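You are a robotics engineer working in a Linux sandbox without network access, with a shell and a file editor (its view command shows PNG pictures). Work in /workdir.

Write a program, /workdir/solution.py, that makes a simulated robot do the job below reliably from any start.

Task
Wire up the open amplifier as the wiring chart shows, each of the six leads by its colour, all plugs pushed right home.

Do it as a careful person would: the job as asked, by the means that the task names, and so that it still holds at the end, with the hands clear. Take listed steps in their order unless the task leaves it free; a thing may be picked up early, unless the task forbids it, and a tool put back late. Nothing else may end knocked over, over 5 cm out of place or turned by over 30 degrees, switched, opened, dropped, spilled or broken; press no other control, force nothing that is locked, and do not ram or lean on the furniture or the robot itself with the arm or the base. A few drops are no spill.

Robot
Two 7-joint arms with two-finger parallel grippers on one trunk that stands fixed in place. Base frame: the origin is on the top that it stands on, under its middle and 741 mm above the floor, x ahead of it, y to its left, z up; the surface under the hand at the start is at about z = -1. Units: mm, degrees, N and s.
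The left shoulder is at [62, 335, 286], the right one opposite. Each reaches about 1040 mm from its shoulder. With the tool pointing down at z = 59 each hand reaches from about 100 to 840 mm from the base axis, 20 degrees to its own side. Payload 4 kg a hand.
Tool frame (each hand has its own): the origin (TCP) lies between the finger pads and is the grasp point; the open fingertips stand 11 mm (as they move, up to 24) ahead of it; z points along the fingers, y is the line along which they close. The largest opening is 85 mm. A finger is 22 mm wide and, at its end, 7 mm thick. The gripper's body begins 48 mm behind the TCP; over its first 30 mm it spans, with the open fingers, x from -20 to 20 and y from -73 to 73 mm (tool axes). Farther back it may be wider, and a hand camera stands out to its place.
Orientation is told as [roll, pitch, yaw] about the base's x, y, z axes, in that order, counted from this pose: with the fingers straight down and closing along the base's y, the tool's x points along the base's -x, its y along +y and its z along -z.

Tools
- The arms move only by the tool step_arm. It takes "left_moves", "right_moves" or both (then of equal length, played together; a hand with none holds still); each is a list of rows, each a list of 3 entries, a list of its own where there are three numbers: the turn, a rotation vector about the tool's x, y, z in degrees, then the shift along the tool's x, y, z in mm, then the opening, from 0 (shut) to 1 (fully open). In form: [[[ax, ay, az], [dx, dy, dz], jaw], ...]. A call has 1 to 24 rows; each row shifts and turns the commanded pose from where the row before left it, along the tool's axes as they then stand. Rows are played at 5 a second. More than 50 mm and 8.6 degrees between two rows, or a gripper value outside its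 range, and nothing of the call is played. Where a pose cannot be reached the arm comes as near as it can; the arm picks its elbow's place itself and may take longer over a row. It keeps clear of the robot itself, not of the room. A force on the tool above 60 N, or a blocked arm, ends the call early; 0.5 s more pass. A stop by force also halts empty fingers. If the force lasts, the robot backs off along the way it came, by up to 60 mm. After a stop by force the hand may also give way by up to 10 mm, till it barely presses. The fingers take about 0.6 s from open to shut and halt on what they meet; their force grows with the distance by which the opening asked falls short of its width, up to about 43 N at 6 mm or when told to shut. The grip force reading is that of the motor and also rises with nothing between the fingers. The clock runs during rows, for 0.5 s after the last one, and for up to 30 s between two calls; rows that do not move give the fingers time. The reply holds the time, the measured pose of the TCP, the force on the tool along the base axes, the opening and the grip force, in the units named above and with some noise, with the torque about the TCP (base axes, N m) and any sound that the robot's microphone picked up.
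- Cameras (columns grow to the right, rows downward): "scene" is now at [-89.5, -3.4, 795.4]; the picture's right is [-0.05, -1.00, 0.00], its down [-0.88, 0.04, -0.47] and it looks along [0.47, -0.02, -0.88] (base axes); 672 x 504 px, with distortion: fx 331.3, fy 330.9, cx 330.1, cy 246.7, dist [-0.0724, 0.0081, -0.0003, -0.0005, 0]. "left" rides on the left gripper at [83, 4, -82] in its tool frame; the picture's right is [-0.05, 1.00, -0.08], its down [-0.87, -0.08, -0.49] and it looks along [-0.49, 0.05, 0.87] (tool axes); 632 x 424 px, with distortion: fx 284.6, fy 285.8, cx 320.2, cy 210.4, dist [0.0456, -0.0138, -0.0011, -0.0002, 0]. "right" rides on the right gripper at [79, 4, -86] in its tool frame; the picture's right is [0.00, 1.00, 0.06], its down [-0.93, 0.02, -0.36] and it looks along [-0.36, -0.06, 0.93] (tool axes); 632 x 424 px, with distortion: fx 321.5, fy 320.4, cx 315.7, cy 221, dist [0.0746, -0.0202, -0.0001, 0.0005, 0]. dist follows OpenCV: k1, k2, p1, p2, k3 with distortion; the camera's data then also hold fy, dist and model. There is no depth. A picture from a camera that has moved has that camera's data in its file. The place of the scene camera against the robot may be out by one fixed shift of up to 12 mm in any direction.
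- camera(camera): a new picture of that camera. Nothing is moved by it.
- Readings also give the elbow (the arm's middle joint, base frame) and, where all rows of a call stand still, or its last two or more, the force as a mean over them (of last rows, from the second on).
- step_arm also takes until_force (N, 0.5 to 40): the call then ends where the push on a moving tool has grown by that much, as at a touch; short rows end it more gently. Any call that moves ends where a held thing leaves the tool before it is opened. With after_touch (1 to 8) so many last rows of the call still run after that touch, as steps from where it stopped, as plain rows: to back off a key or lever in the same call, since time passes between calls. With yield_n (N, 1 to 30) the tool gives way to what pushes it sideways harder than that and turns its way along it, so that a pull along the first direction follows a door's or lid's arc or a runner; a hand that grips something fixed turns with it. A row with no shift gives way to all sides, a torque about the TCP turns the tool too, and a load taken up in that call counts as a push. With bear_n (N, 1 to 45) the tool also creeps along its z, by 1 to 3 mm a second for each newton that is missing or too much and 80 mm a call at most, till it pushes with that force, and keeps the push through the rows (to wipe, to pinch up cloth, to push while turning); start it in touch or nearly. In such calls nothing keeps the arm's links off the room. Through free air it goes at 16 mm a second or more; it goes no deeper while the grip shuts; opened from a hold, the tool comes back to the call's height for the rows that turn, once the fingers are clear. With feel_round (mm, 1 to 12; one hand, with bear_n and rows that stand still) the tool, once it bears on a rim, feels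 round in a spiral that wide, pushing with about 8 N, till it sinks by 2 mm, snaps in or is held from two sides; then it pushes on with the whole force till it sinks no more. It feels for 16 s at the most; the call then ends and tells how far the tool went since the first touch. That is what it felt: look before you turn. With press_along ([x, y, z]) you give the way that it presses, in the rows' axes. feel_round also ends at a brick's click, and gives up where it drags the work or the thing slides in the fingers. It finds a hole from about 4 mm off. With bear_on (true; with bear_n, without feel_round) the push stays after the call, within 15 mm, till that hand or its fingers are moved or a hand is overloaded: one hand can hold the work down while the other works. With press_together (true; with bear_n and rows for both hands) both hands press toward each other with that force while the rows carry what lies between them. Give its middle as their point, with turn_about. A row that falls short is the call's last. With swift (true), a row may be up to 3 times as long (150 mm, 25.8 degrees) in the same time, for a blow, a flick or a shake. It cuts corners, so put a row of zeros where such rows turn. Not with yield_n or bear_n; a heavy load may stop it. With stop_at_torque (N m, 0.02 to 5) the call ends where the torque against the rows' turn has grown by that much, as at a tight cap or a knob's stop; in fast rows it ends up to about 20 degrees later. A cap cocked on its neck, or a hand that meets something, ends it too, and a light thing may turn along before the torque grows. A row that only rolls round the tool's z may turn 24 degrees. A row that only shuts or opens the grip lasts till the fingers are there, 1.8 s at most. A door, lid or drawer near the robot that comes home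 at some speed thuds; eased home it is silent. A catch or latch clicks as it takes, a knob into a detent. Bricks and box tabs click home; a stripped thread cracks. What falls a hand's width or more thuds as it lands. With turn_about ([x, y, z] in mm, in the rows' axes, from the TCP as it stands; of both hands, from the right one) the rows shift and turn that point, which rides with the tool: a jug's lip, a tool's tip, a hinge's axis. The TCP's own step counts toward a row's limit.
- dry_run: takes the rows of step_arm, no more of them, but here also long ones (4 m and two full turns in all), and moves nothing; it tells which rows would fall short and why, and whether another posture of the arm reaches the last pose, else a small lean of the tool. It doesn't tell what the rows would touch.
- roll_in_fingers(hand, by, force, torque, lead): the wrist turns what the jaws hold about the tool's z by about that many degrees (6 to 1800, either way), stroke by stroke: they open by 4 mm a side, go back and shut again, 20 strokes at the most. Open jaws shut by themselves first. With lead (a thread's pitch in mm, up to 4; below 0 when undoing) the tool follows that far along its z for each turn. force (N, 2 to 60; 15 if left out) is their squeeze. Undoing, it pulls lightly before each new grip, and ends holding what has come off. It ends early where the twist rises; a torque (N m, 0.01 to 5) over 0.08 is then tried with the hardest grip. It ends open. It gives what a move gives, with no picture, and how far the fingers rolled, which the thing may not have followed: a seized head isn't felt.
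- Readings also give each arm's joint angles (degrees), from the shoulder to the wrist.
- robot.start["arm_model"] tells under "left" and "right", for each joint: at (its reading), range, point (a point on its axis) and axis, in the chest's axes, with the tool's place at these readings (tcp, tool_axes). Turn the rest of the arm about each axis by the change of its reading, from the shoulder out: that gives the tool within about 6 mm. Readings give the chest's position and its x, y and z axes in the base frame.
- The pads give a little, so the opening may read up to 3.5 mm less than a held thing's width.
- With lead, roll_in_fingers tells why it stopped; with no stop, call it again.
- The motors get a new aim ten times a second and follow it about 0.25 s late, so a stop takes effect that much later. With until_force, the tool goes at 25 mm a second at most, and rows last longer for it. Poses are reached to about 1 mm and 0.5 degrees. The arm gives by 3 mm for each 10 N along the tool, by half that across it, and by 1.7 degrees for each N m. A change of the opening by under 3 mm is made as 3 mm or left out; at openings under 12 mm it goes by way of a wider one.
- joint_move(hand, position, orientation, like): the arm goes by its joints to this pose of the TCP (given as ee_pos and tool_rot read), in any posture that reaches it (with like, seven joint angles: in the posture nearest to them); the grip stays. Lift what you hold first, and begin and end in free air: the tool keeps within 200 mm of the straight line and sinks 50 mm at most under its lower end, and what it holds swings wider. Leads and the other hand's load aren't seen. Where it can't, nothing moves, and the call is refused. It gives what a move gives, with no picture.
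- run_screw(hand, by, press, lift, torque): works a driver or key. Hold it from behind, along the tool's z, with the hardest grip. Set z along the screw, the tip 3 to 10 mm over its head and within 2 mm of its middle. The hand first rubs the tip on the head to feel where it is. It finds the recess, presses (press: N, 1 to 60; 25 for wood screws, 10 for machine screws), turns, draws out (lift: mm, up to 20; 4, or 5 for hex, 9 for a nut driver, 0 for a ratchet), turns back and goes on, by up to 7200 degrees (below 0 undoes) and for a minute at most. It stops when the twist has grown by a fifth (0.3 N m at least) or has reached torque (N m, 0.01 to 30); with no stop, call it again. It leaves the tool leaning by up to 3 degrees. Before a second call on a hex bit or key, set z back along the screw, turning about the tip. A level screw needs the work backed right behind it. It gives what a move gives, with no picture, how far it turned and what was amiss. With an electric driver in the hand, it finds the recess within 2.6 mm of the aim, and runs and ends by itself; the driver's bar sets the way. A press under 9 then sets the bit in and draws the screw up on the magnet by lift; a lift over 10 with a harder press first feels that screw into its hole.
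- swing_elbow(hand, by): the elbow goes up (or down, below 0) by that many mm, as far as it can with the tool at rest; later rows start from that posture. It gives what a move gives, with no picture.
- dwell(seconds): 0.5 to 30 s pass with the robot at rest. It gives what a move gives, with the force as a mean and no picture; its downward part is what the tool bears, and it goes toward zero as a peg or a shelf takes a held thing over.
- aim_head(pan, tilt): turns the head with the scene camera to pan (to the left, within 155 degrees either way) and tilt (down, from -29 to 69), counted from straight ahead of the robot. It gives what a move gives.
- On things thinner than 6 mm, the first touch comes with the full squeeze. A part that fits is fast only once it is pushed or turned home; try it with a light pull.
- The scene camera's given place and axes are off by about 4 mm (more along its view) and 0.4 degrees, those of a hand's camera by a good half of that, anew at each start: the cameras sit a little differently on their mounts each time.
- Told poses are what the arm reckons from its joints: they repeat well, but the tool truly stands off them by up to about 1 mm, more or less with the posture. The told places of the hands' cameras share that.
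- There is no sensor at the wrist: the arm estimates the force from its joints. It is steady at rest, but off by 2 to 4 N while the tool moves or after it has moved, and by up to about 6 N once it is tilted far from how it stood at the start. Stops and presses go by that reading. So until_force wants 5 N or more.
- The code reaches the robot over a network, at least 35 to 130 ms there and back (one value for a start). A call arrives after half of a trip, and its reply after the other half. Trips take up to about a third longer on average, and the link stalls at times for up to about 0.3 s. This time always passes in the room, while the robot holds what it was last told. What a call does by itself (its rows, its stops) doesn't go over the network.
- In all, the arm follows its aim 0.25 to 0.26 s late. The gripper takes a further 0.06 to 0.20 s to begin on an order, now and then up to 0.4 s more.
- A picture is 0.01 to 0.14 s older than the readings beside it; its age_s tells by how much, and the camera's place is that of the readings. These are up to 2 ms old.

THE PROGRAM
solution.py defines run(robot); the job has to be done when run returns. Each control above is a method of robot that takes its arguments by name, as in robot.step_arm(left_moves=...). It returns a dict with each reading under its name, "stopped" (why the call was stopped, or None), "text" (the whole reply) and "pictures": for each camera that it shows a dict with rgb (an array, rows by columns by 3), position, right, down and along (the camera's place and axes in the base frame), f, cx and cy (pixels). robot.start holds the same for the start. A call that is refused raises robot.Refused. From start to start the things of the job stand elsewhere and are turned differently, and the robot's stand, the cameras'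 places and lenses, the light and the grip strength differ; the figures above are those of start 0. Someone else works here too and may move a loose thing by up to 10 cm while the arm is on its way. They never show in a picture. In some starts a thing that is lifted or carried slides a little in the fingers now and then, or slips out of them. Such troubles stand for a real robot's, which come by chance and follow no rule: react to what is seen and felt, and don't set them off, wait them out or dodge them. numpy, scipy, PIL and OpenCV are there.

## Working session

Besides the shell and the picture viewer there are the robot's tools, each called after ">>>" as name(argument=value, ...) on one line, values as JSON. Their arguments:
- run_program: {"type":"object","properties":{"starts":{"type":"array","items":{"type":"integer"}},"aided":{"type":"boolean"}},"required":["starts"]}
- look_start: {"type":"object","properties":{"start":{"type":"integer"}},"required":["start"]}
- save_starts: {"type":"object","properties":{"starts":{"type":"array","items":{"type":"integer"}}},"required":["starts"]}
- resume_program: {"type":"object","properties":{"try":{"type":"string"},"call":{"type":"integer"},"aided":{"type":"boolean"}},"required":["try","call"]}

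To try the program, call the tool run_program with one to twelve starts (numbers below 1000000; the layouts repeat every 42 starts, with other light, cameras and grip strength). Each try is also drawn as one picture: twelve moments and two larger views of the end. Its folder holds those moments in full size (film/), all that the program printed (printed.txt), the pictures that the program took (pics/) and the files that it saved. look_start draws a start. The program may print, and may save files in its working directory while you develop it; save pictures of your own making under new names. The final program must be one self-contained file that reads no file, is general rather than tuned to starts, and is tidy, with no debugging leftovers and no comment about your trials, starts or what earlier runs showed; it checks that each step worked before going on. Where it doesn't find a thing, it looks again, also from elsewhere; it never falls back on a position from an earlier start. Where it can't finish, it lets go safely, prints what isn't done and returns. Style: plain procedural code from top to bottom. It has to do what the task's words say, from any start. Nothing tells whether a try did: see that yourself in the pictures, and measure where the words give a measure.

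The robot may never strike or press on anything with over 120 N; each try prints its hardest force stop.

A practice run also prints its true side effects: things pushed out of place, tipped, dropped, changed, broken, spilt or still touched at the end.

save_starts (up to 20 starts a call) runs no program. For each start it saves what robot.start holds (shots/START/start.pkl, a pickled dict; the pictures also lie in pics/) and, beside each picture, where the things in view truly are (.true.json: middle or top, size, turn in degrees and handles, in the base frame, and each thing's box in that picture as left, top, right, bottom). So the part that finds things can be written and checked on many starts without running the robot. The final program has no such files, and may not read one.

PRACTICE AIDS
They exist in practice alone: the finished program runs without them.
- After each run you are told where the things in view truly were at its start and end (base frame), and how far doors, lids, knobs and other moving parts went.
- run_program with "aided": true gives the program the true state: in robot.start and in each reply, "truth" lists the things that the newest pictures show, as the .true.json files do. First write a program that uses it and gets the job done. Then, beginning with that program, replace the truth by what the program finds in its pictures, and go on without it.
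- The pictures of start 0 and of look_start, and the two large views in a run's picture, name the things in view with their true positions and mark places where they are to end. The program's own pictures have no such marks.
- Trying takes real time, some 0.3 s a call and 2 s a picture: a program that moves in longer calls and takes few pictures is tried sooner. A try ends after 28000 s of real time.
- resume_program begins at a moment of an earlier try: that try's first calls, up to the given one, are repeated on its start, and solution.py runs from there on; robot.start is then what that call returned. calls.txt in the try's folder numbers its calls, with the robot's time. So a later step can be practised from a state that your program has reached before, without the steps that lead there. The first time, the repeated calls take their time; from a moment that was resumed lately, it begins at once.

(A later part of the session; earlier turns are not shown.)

View /tmp/m1.png

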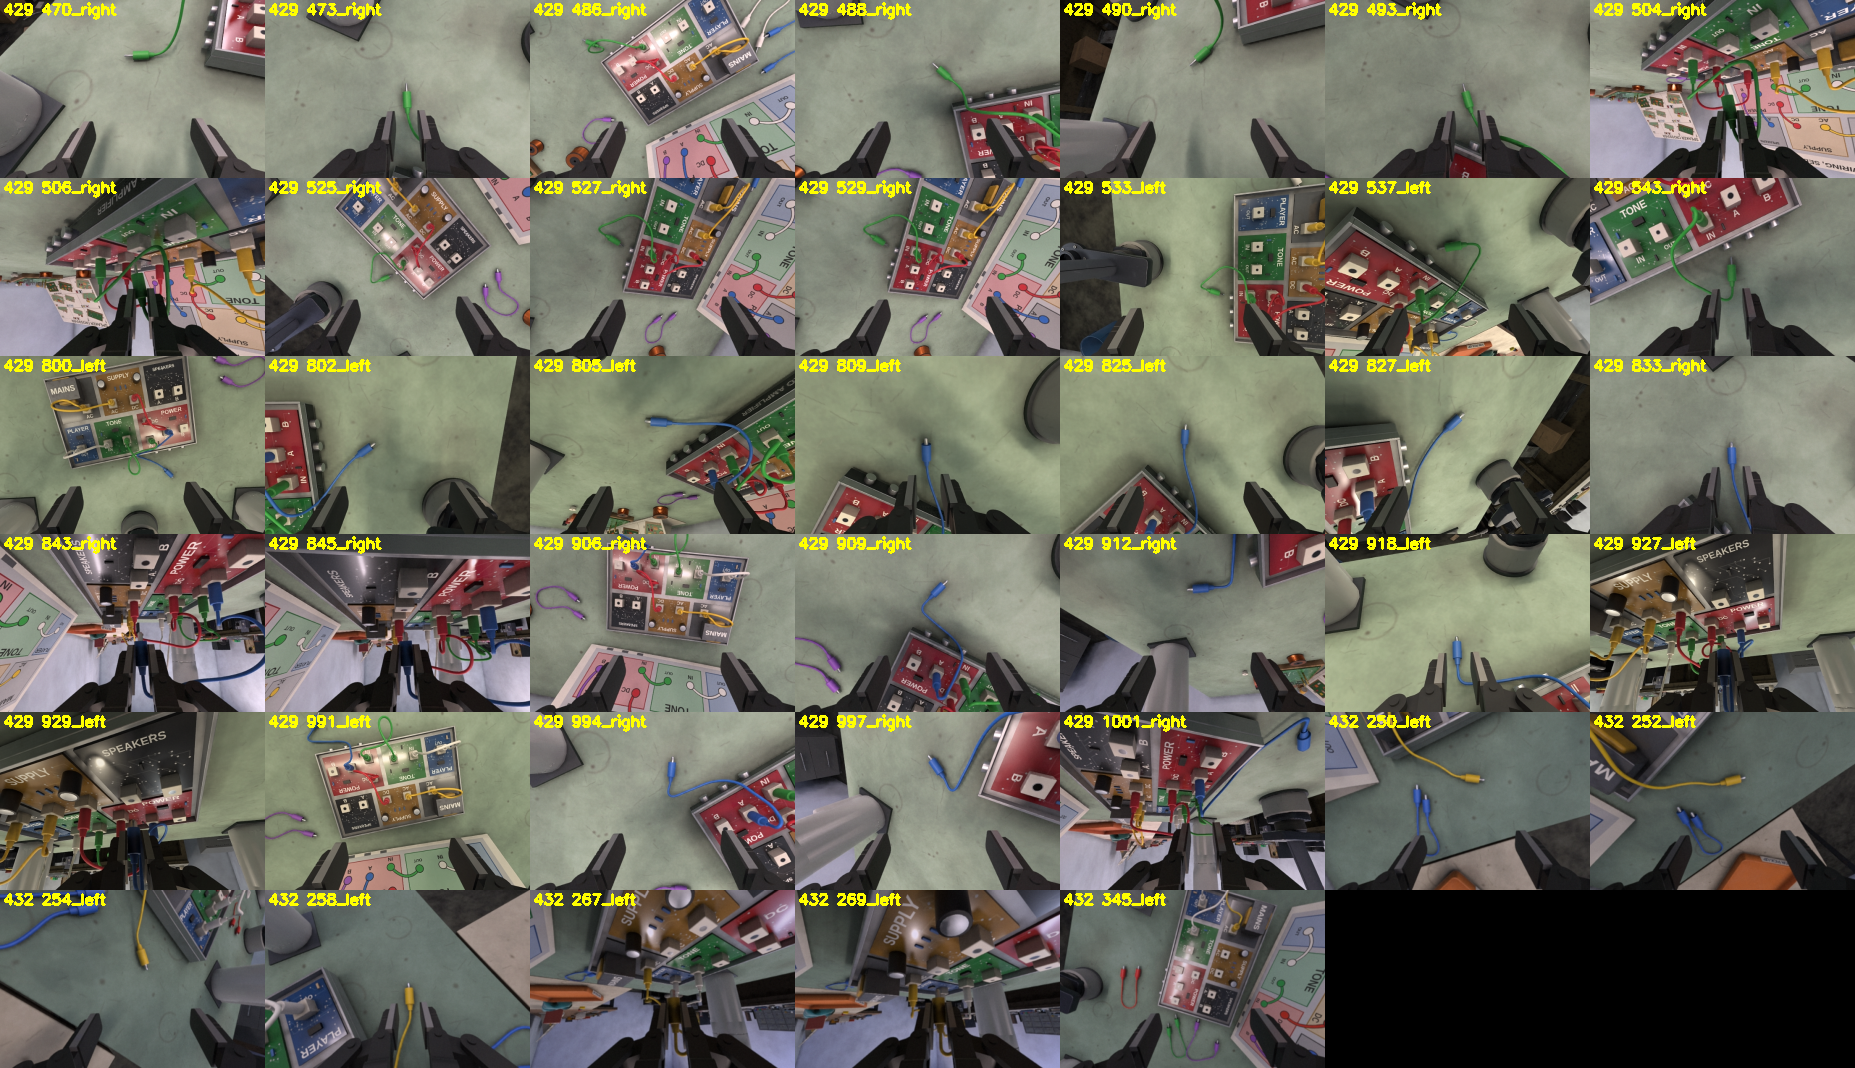

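View /tmp/m2.png

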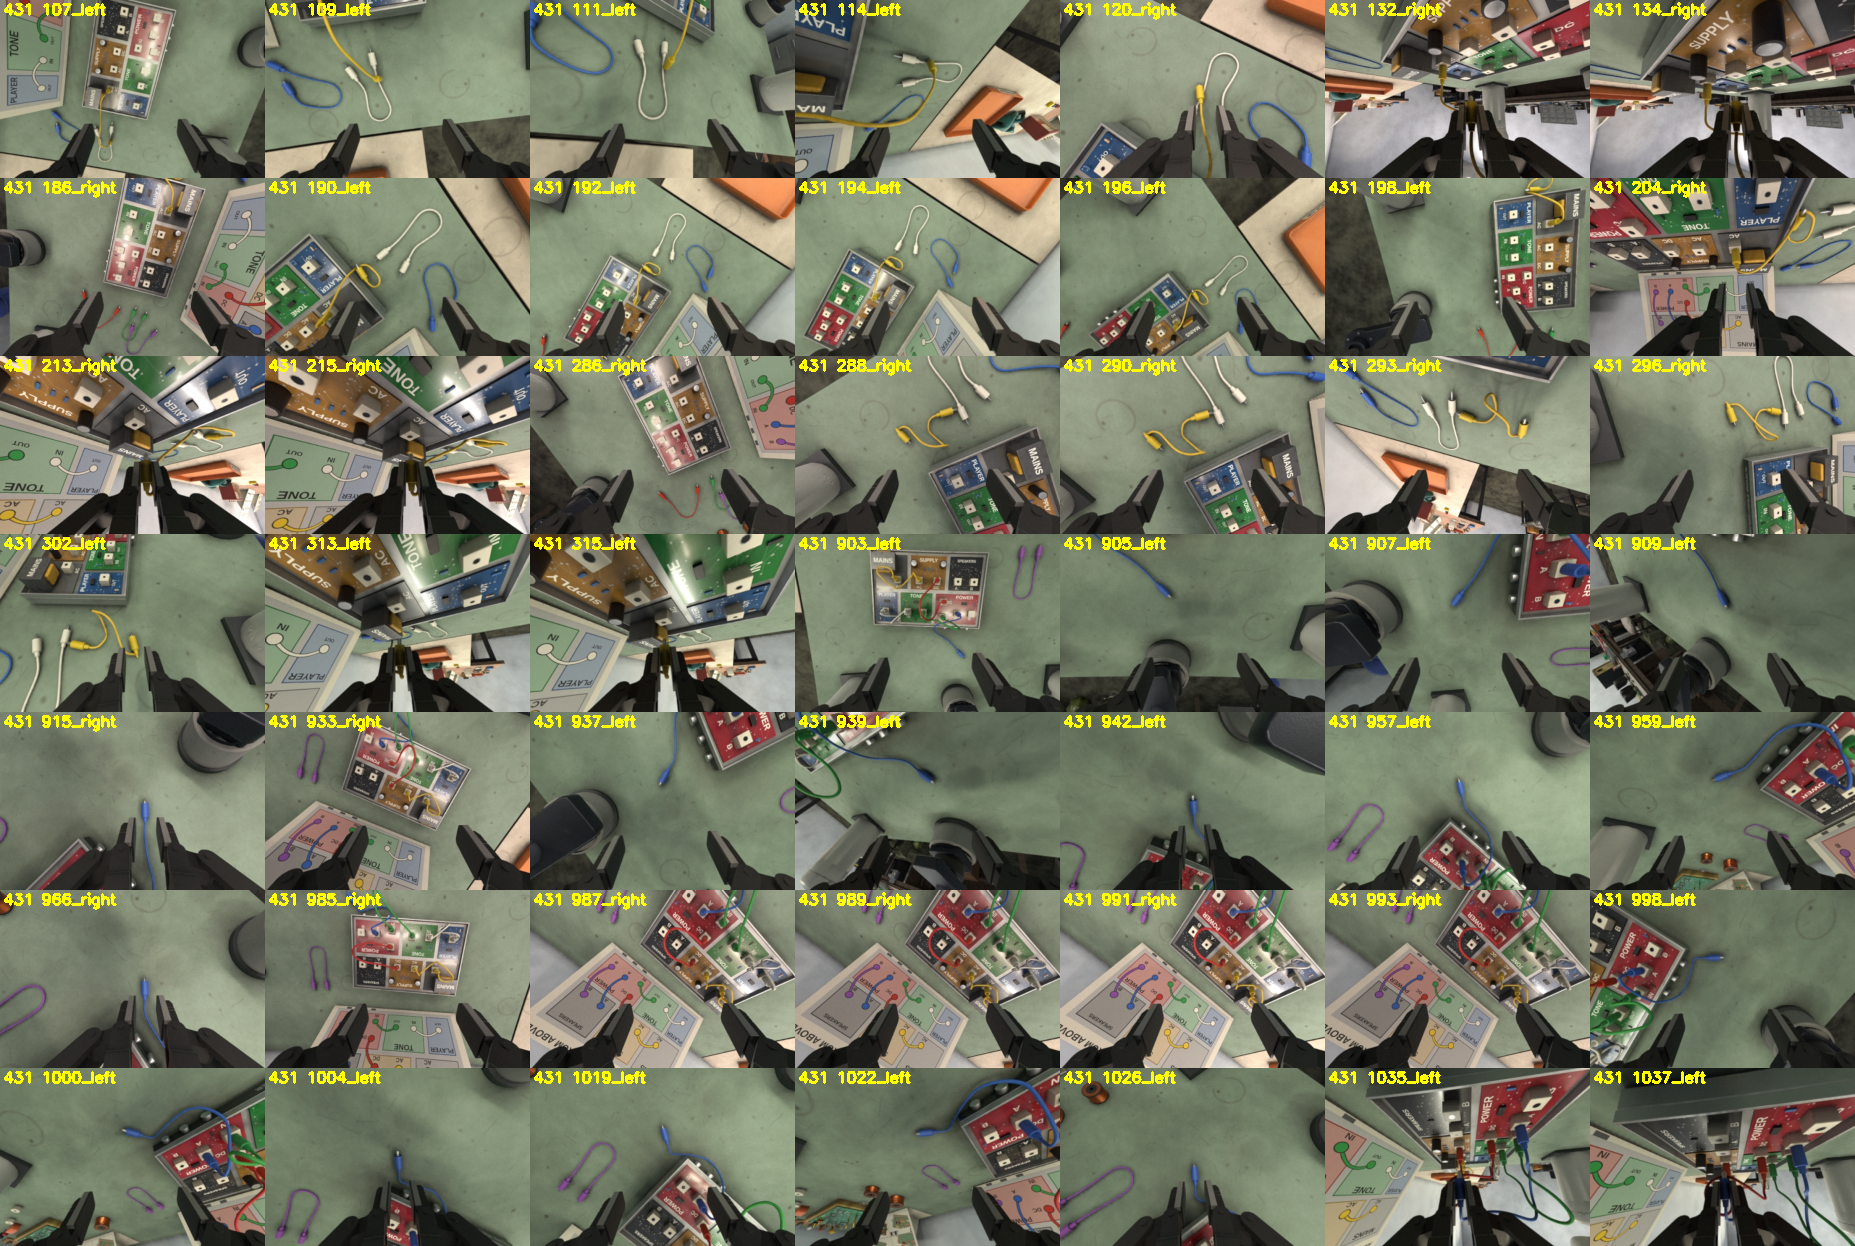

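View /tmp/m3.png

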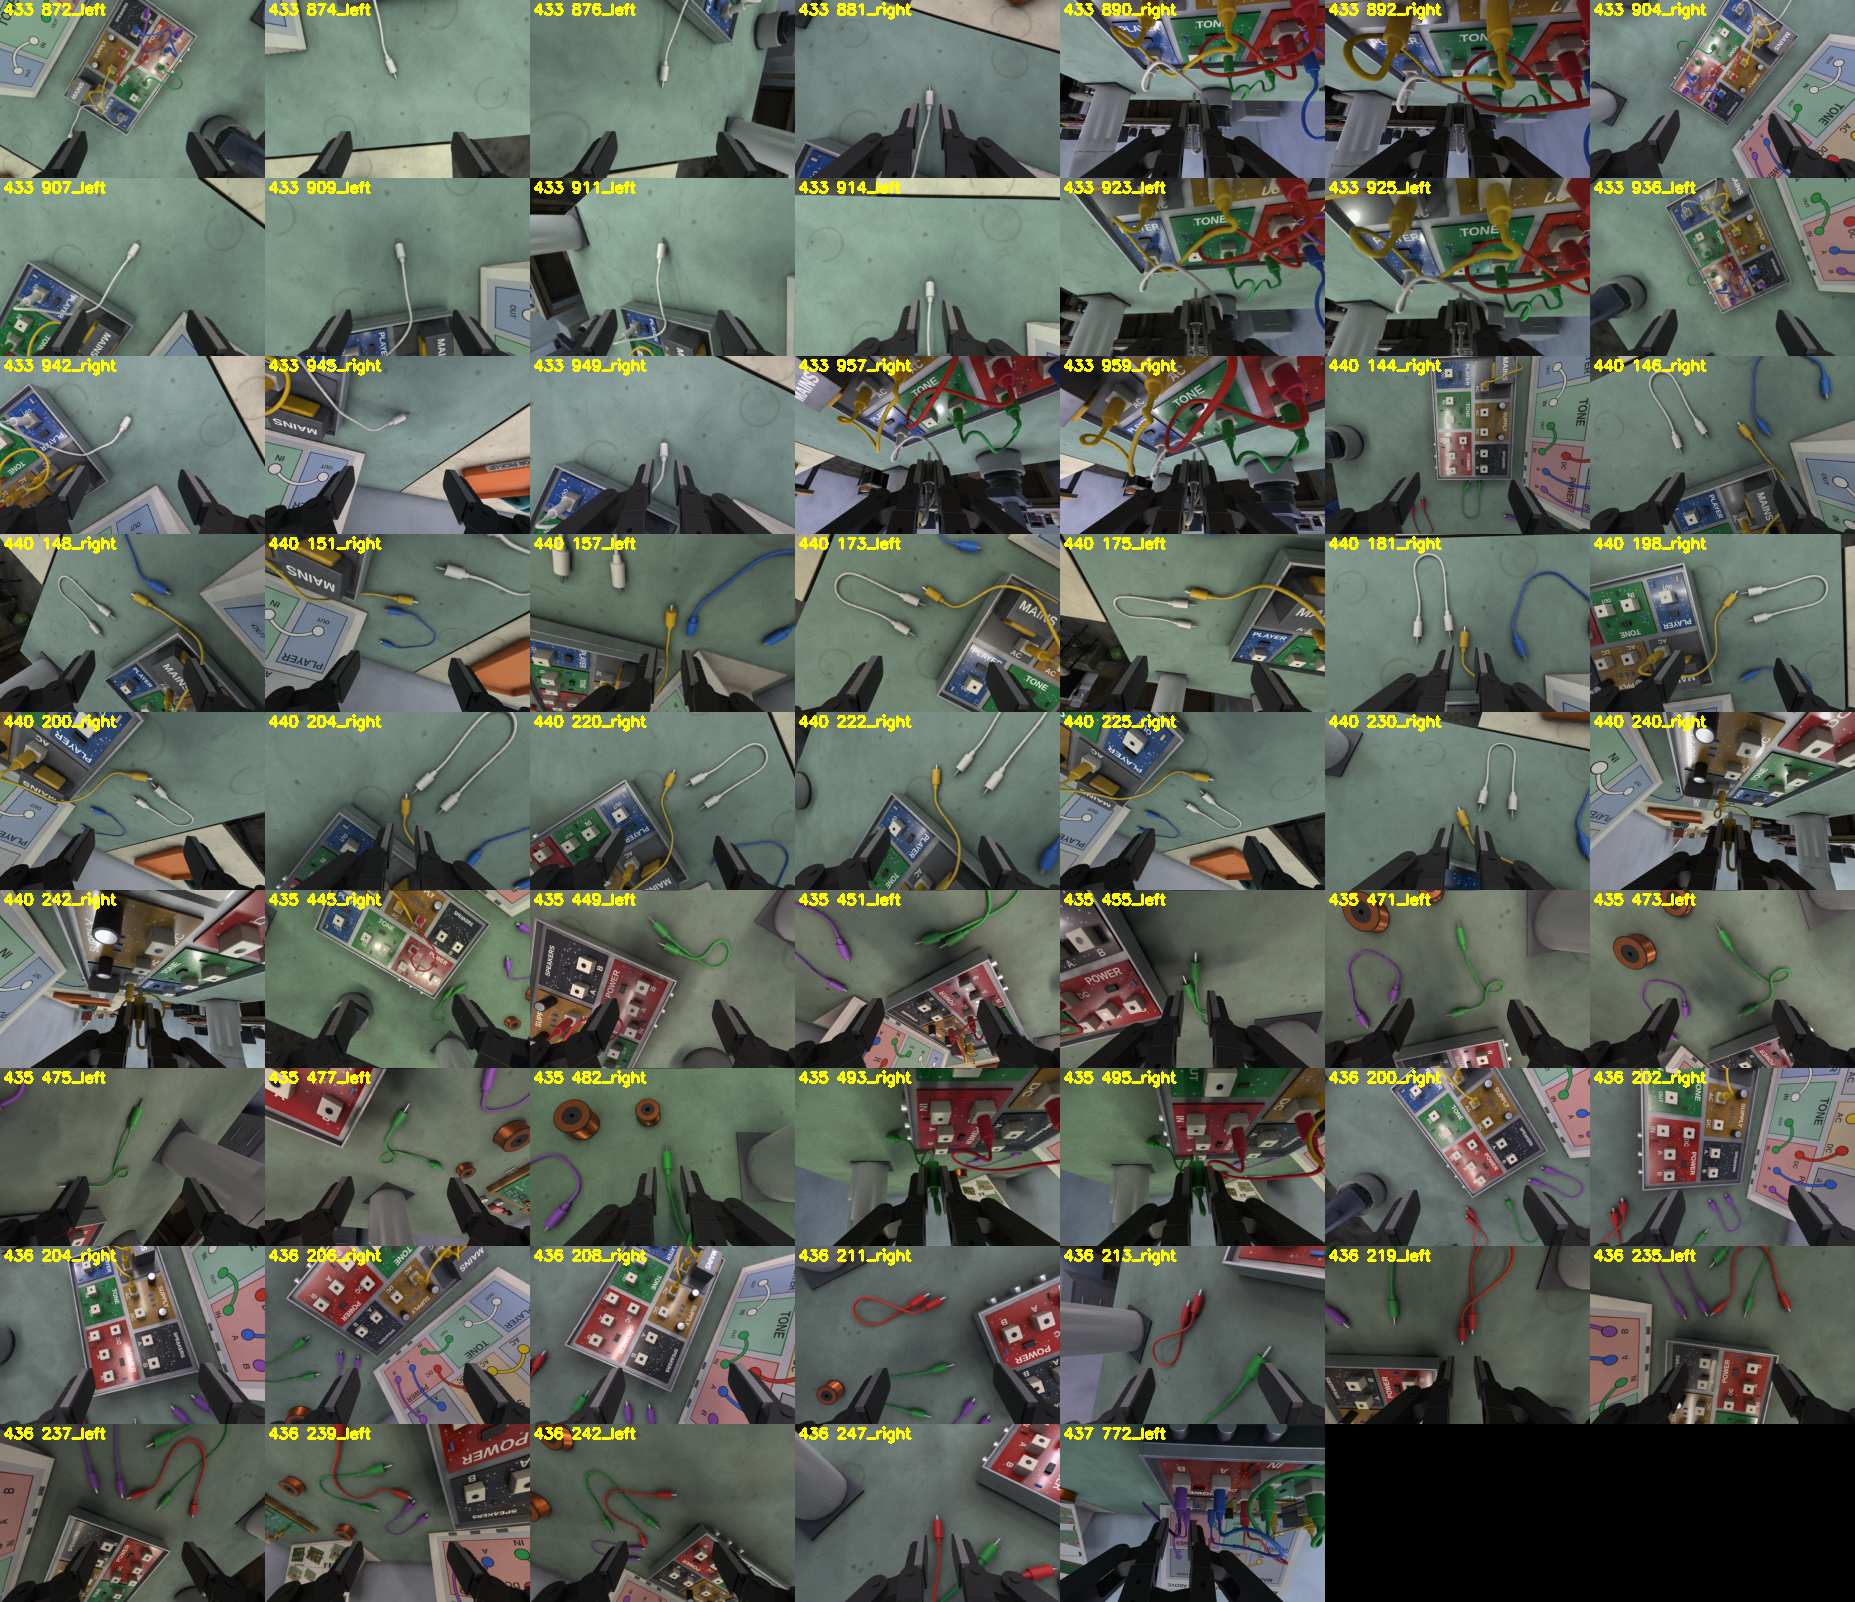

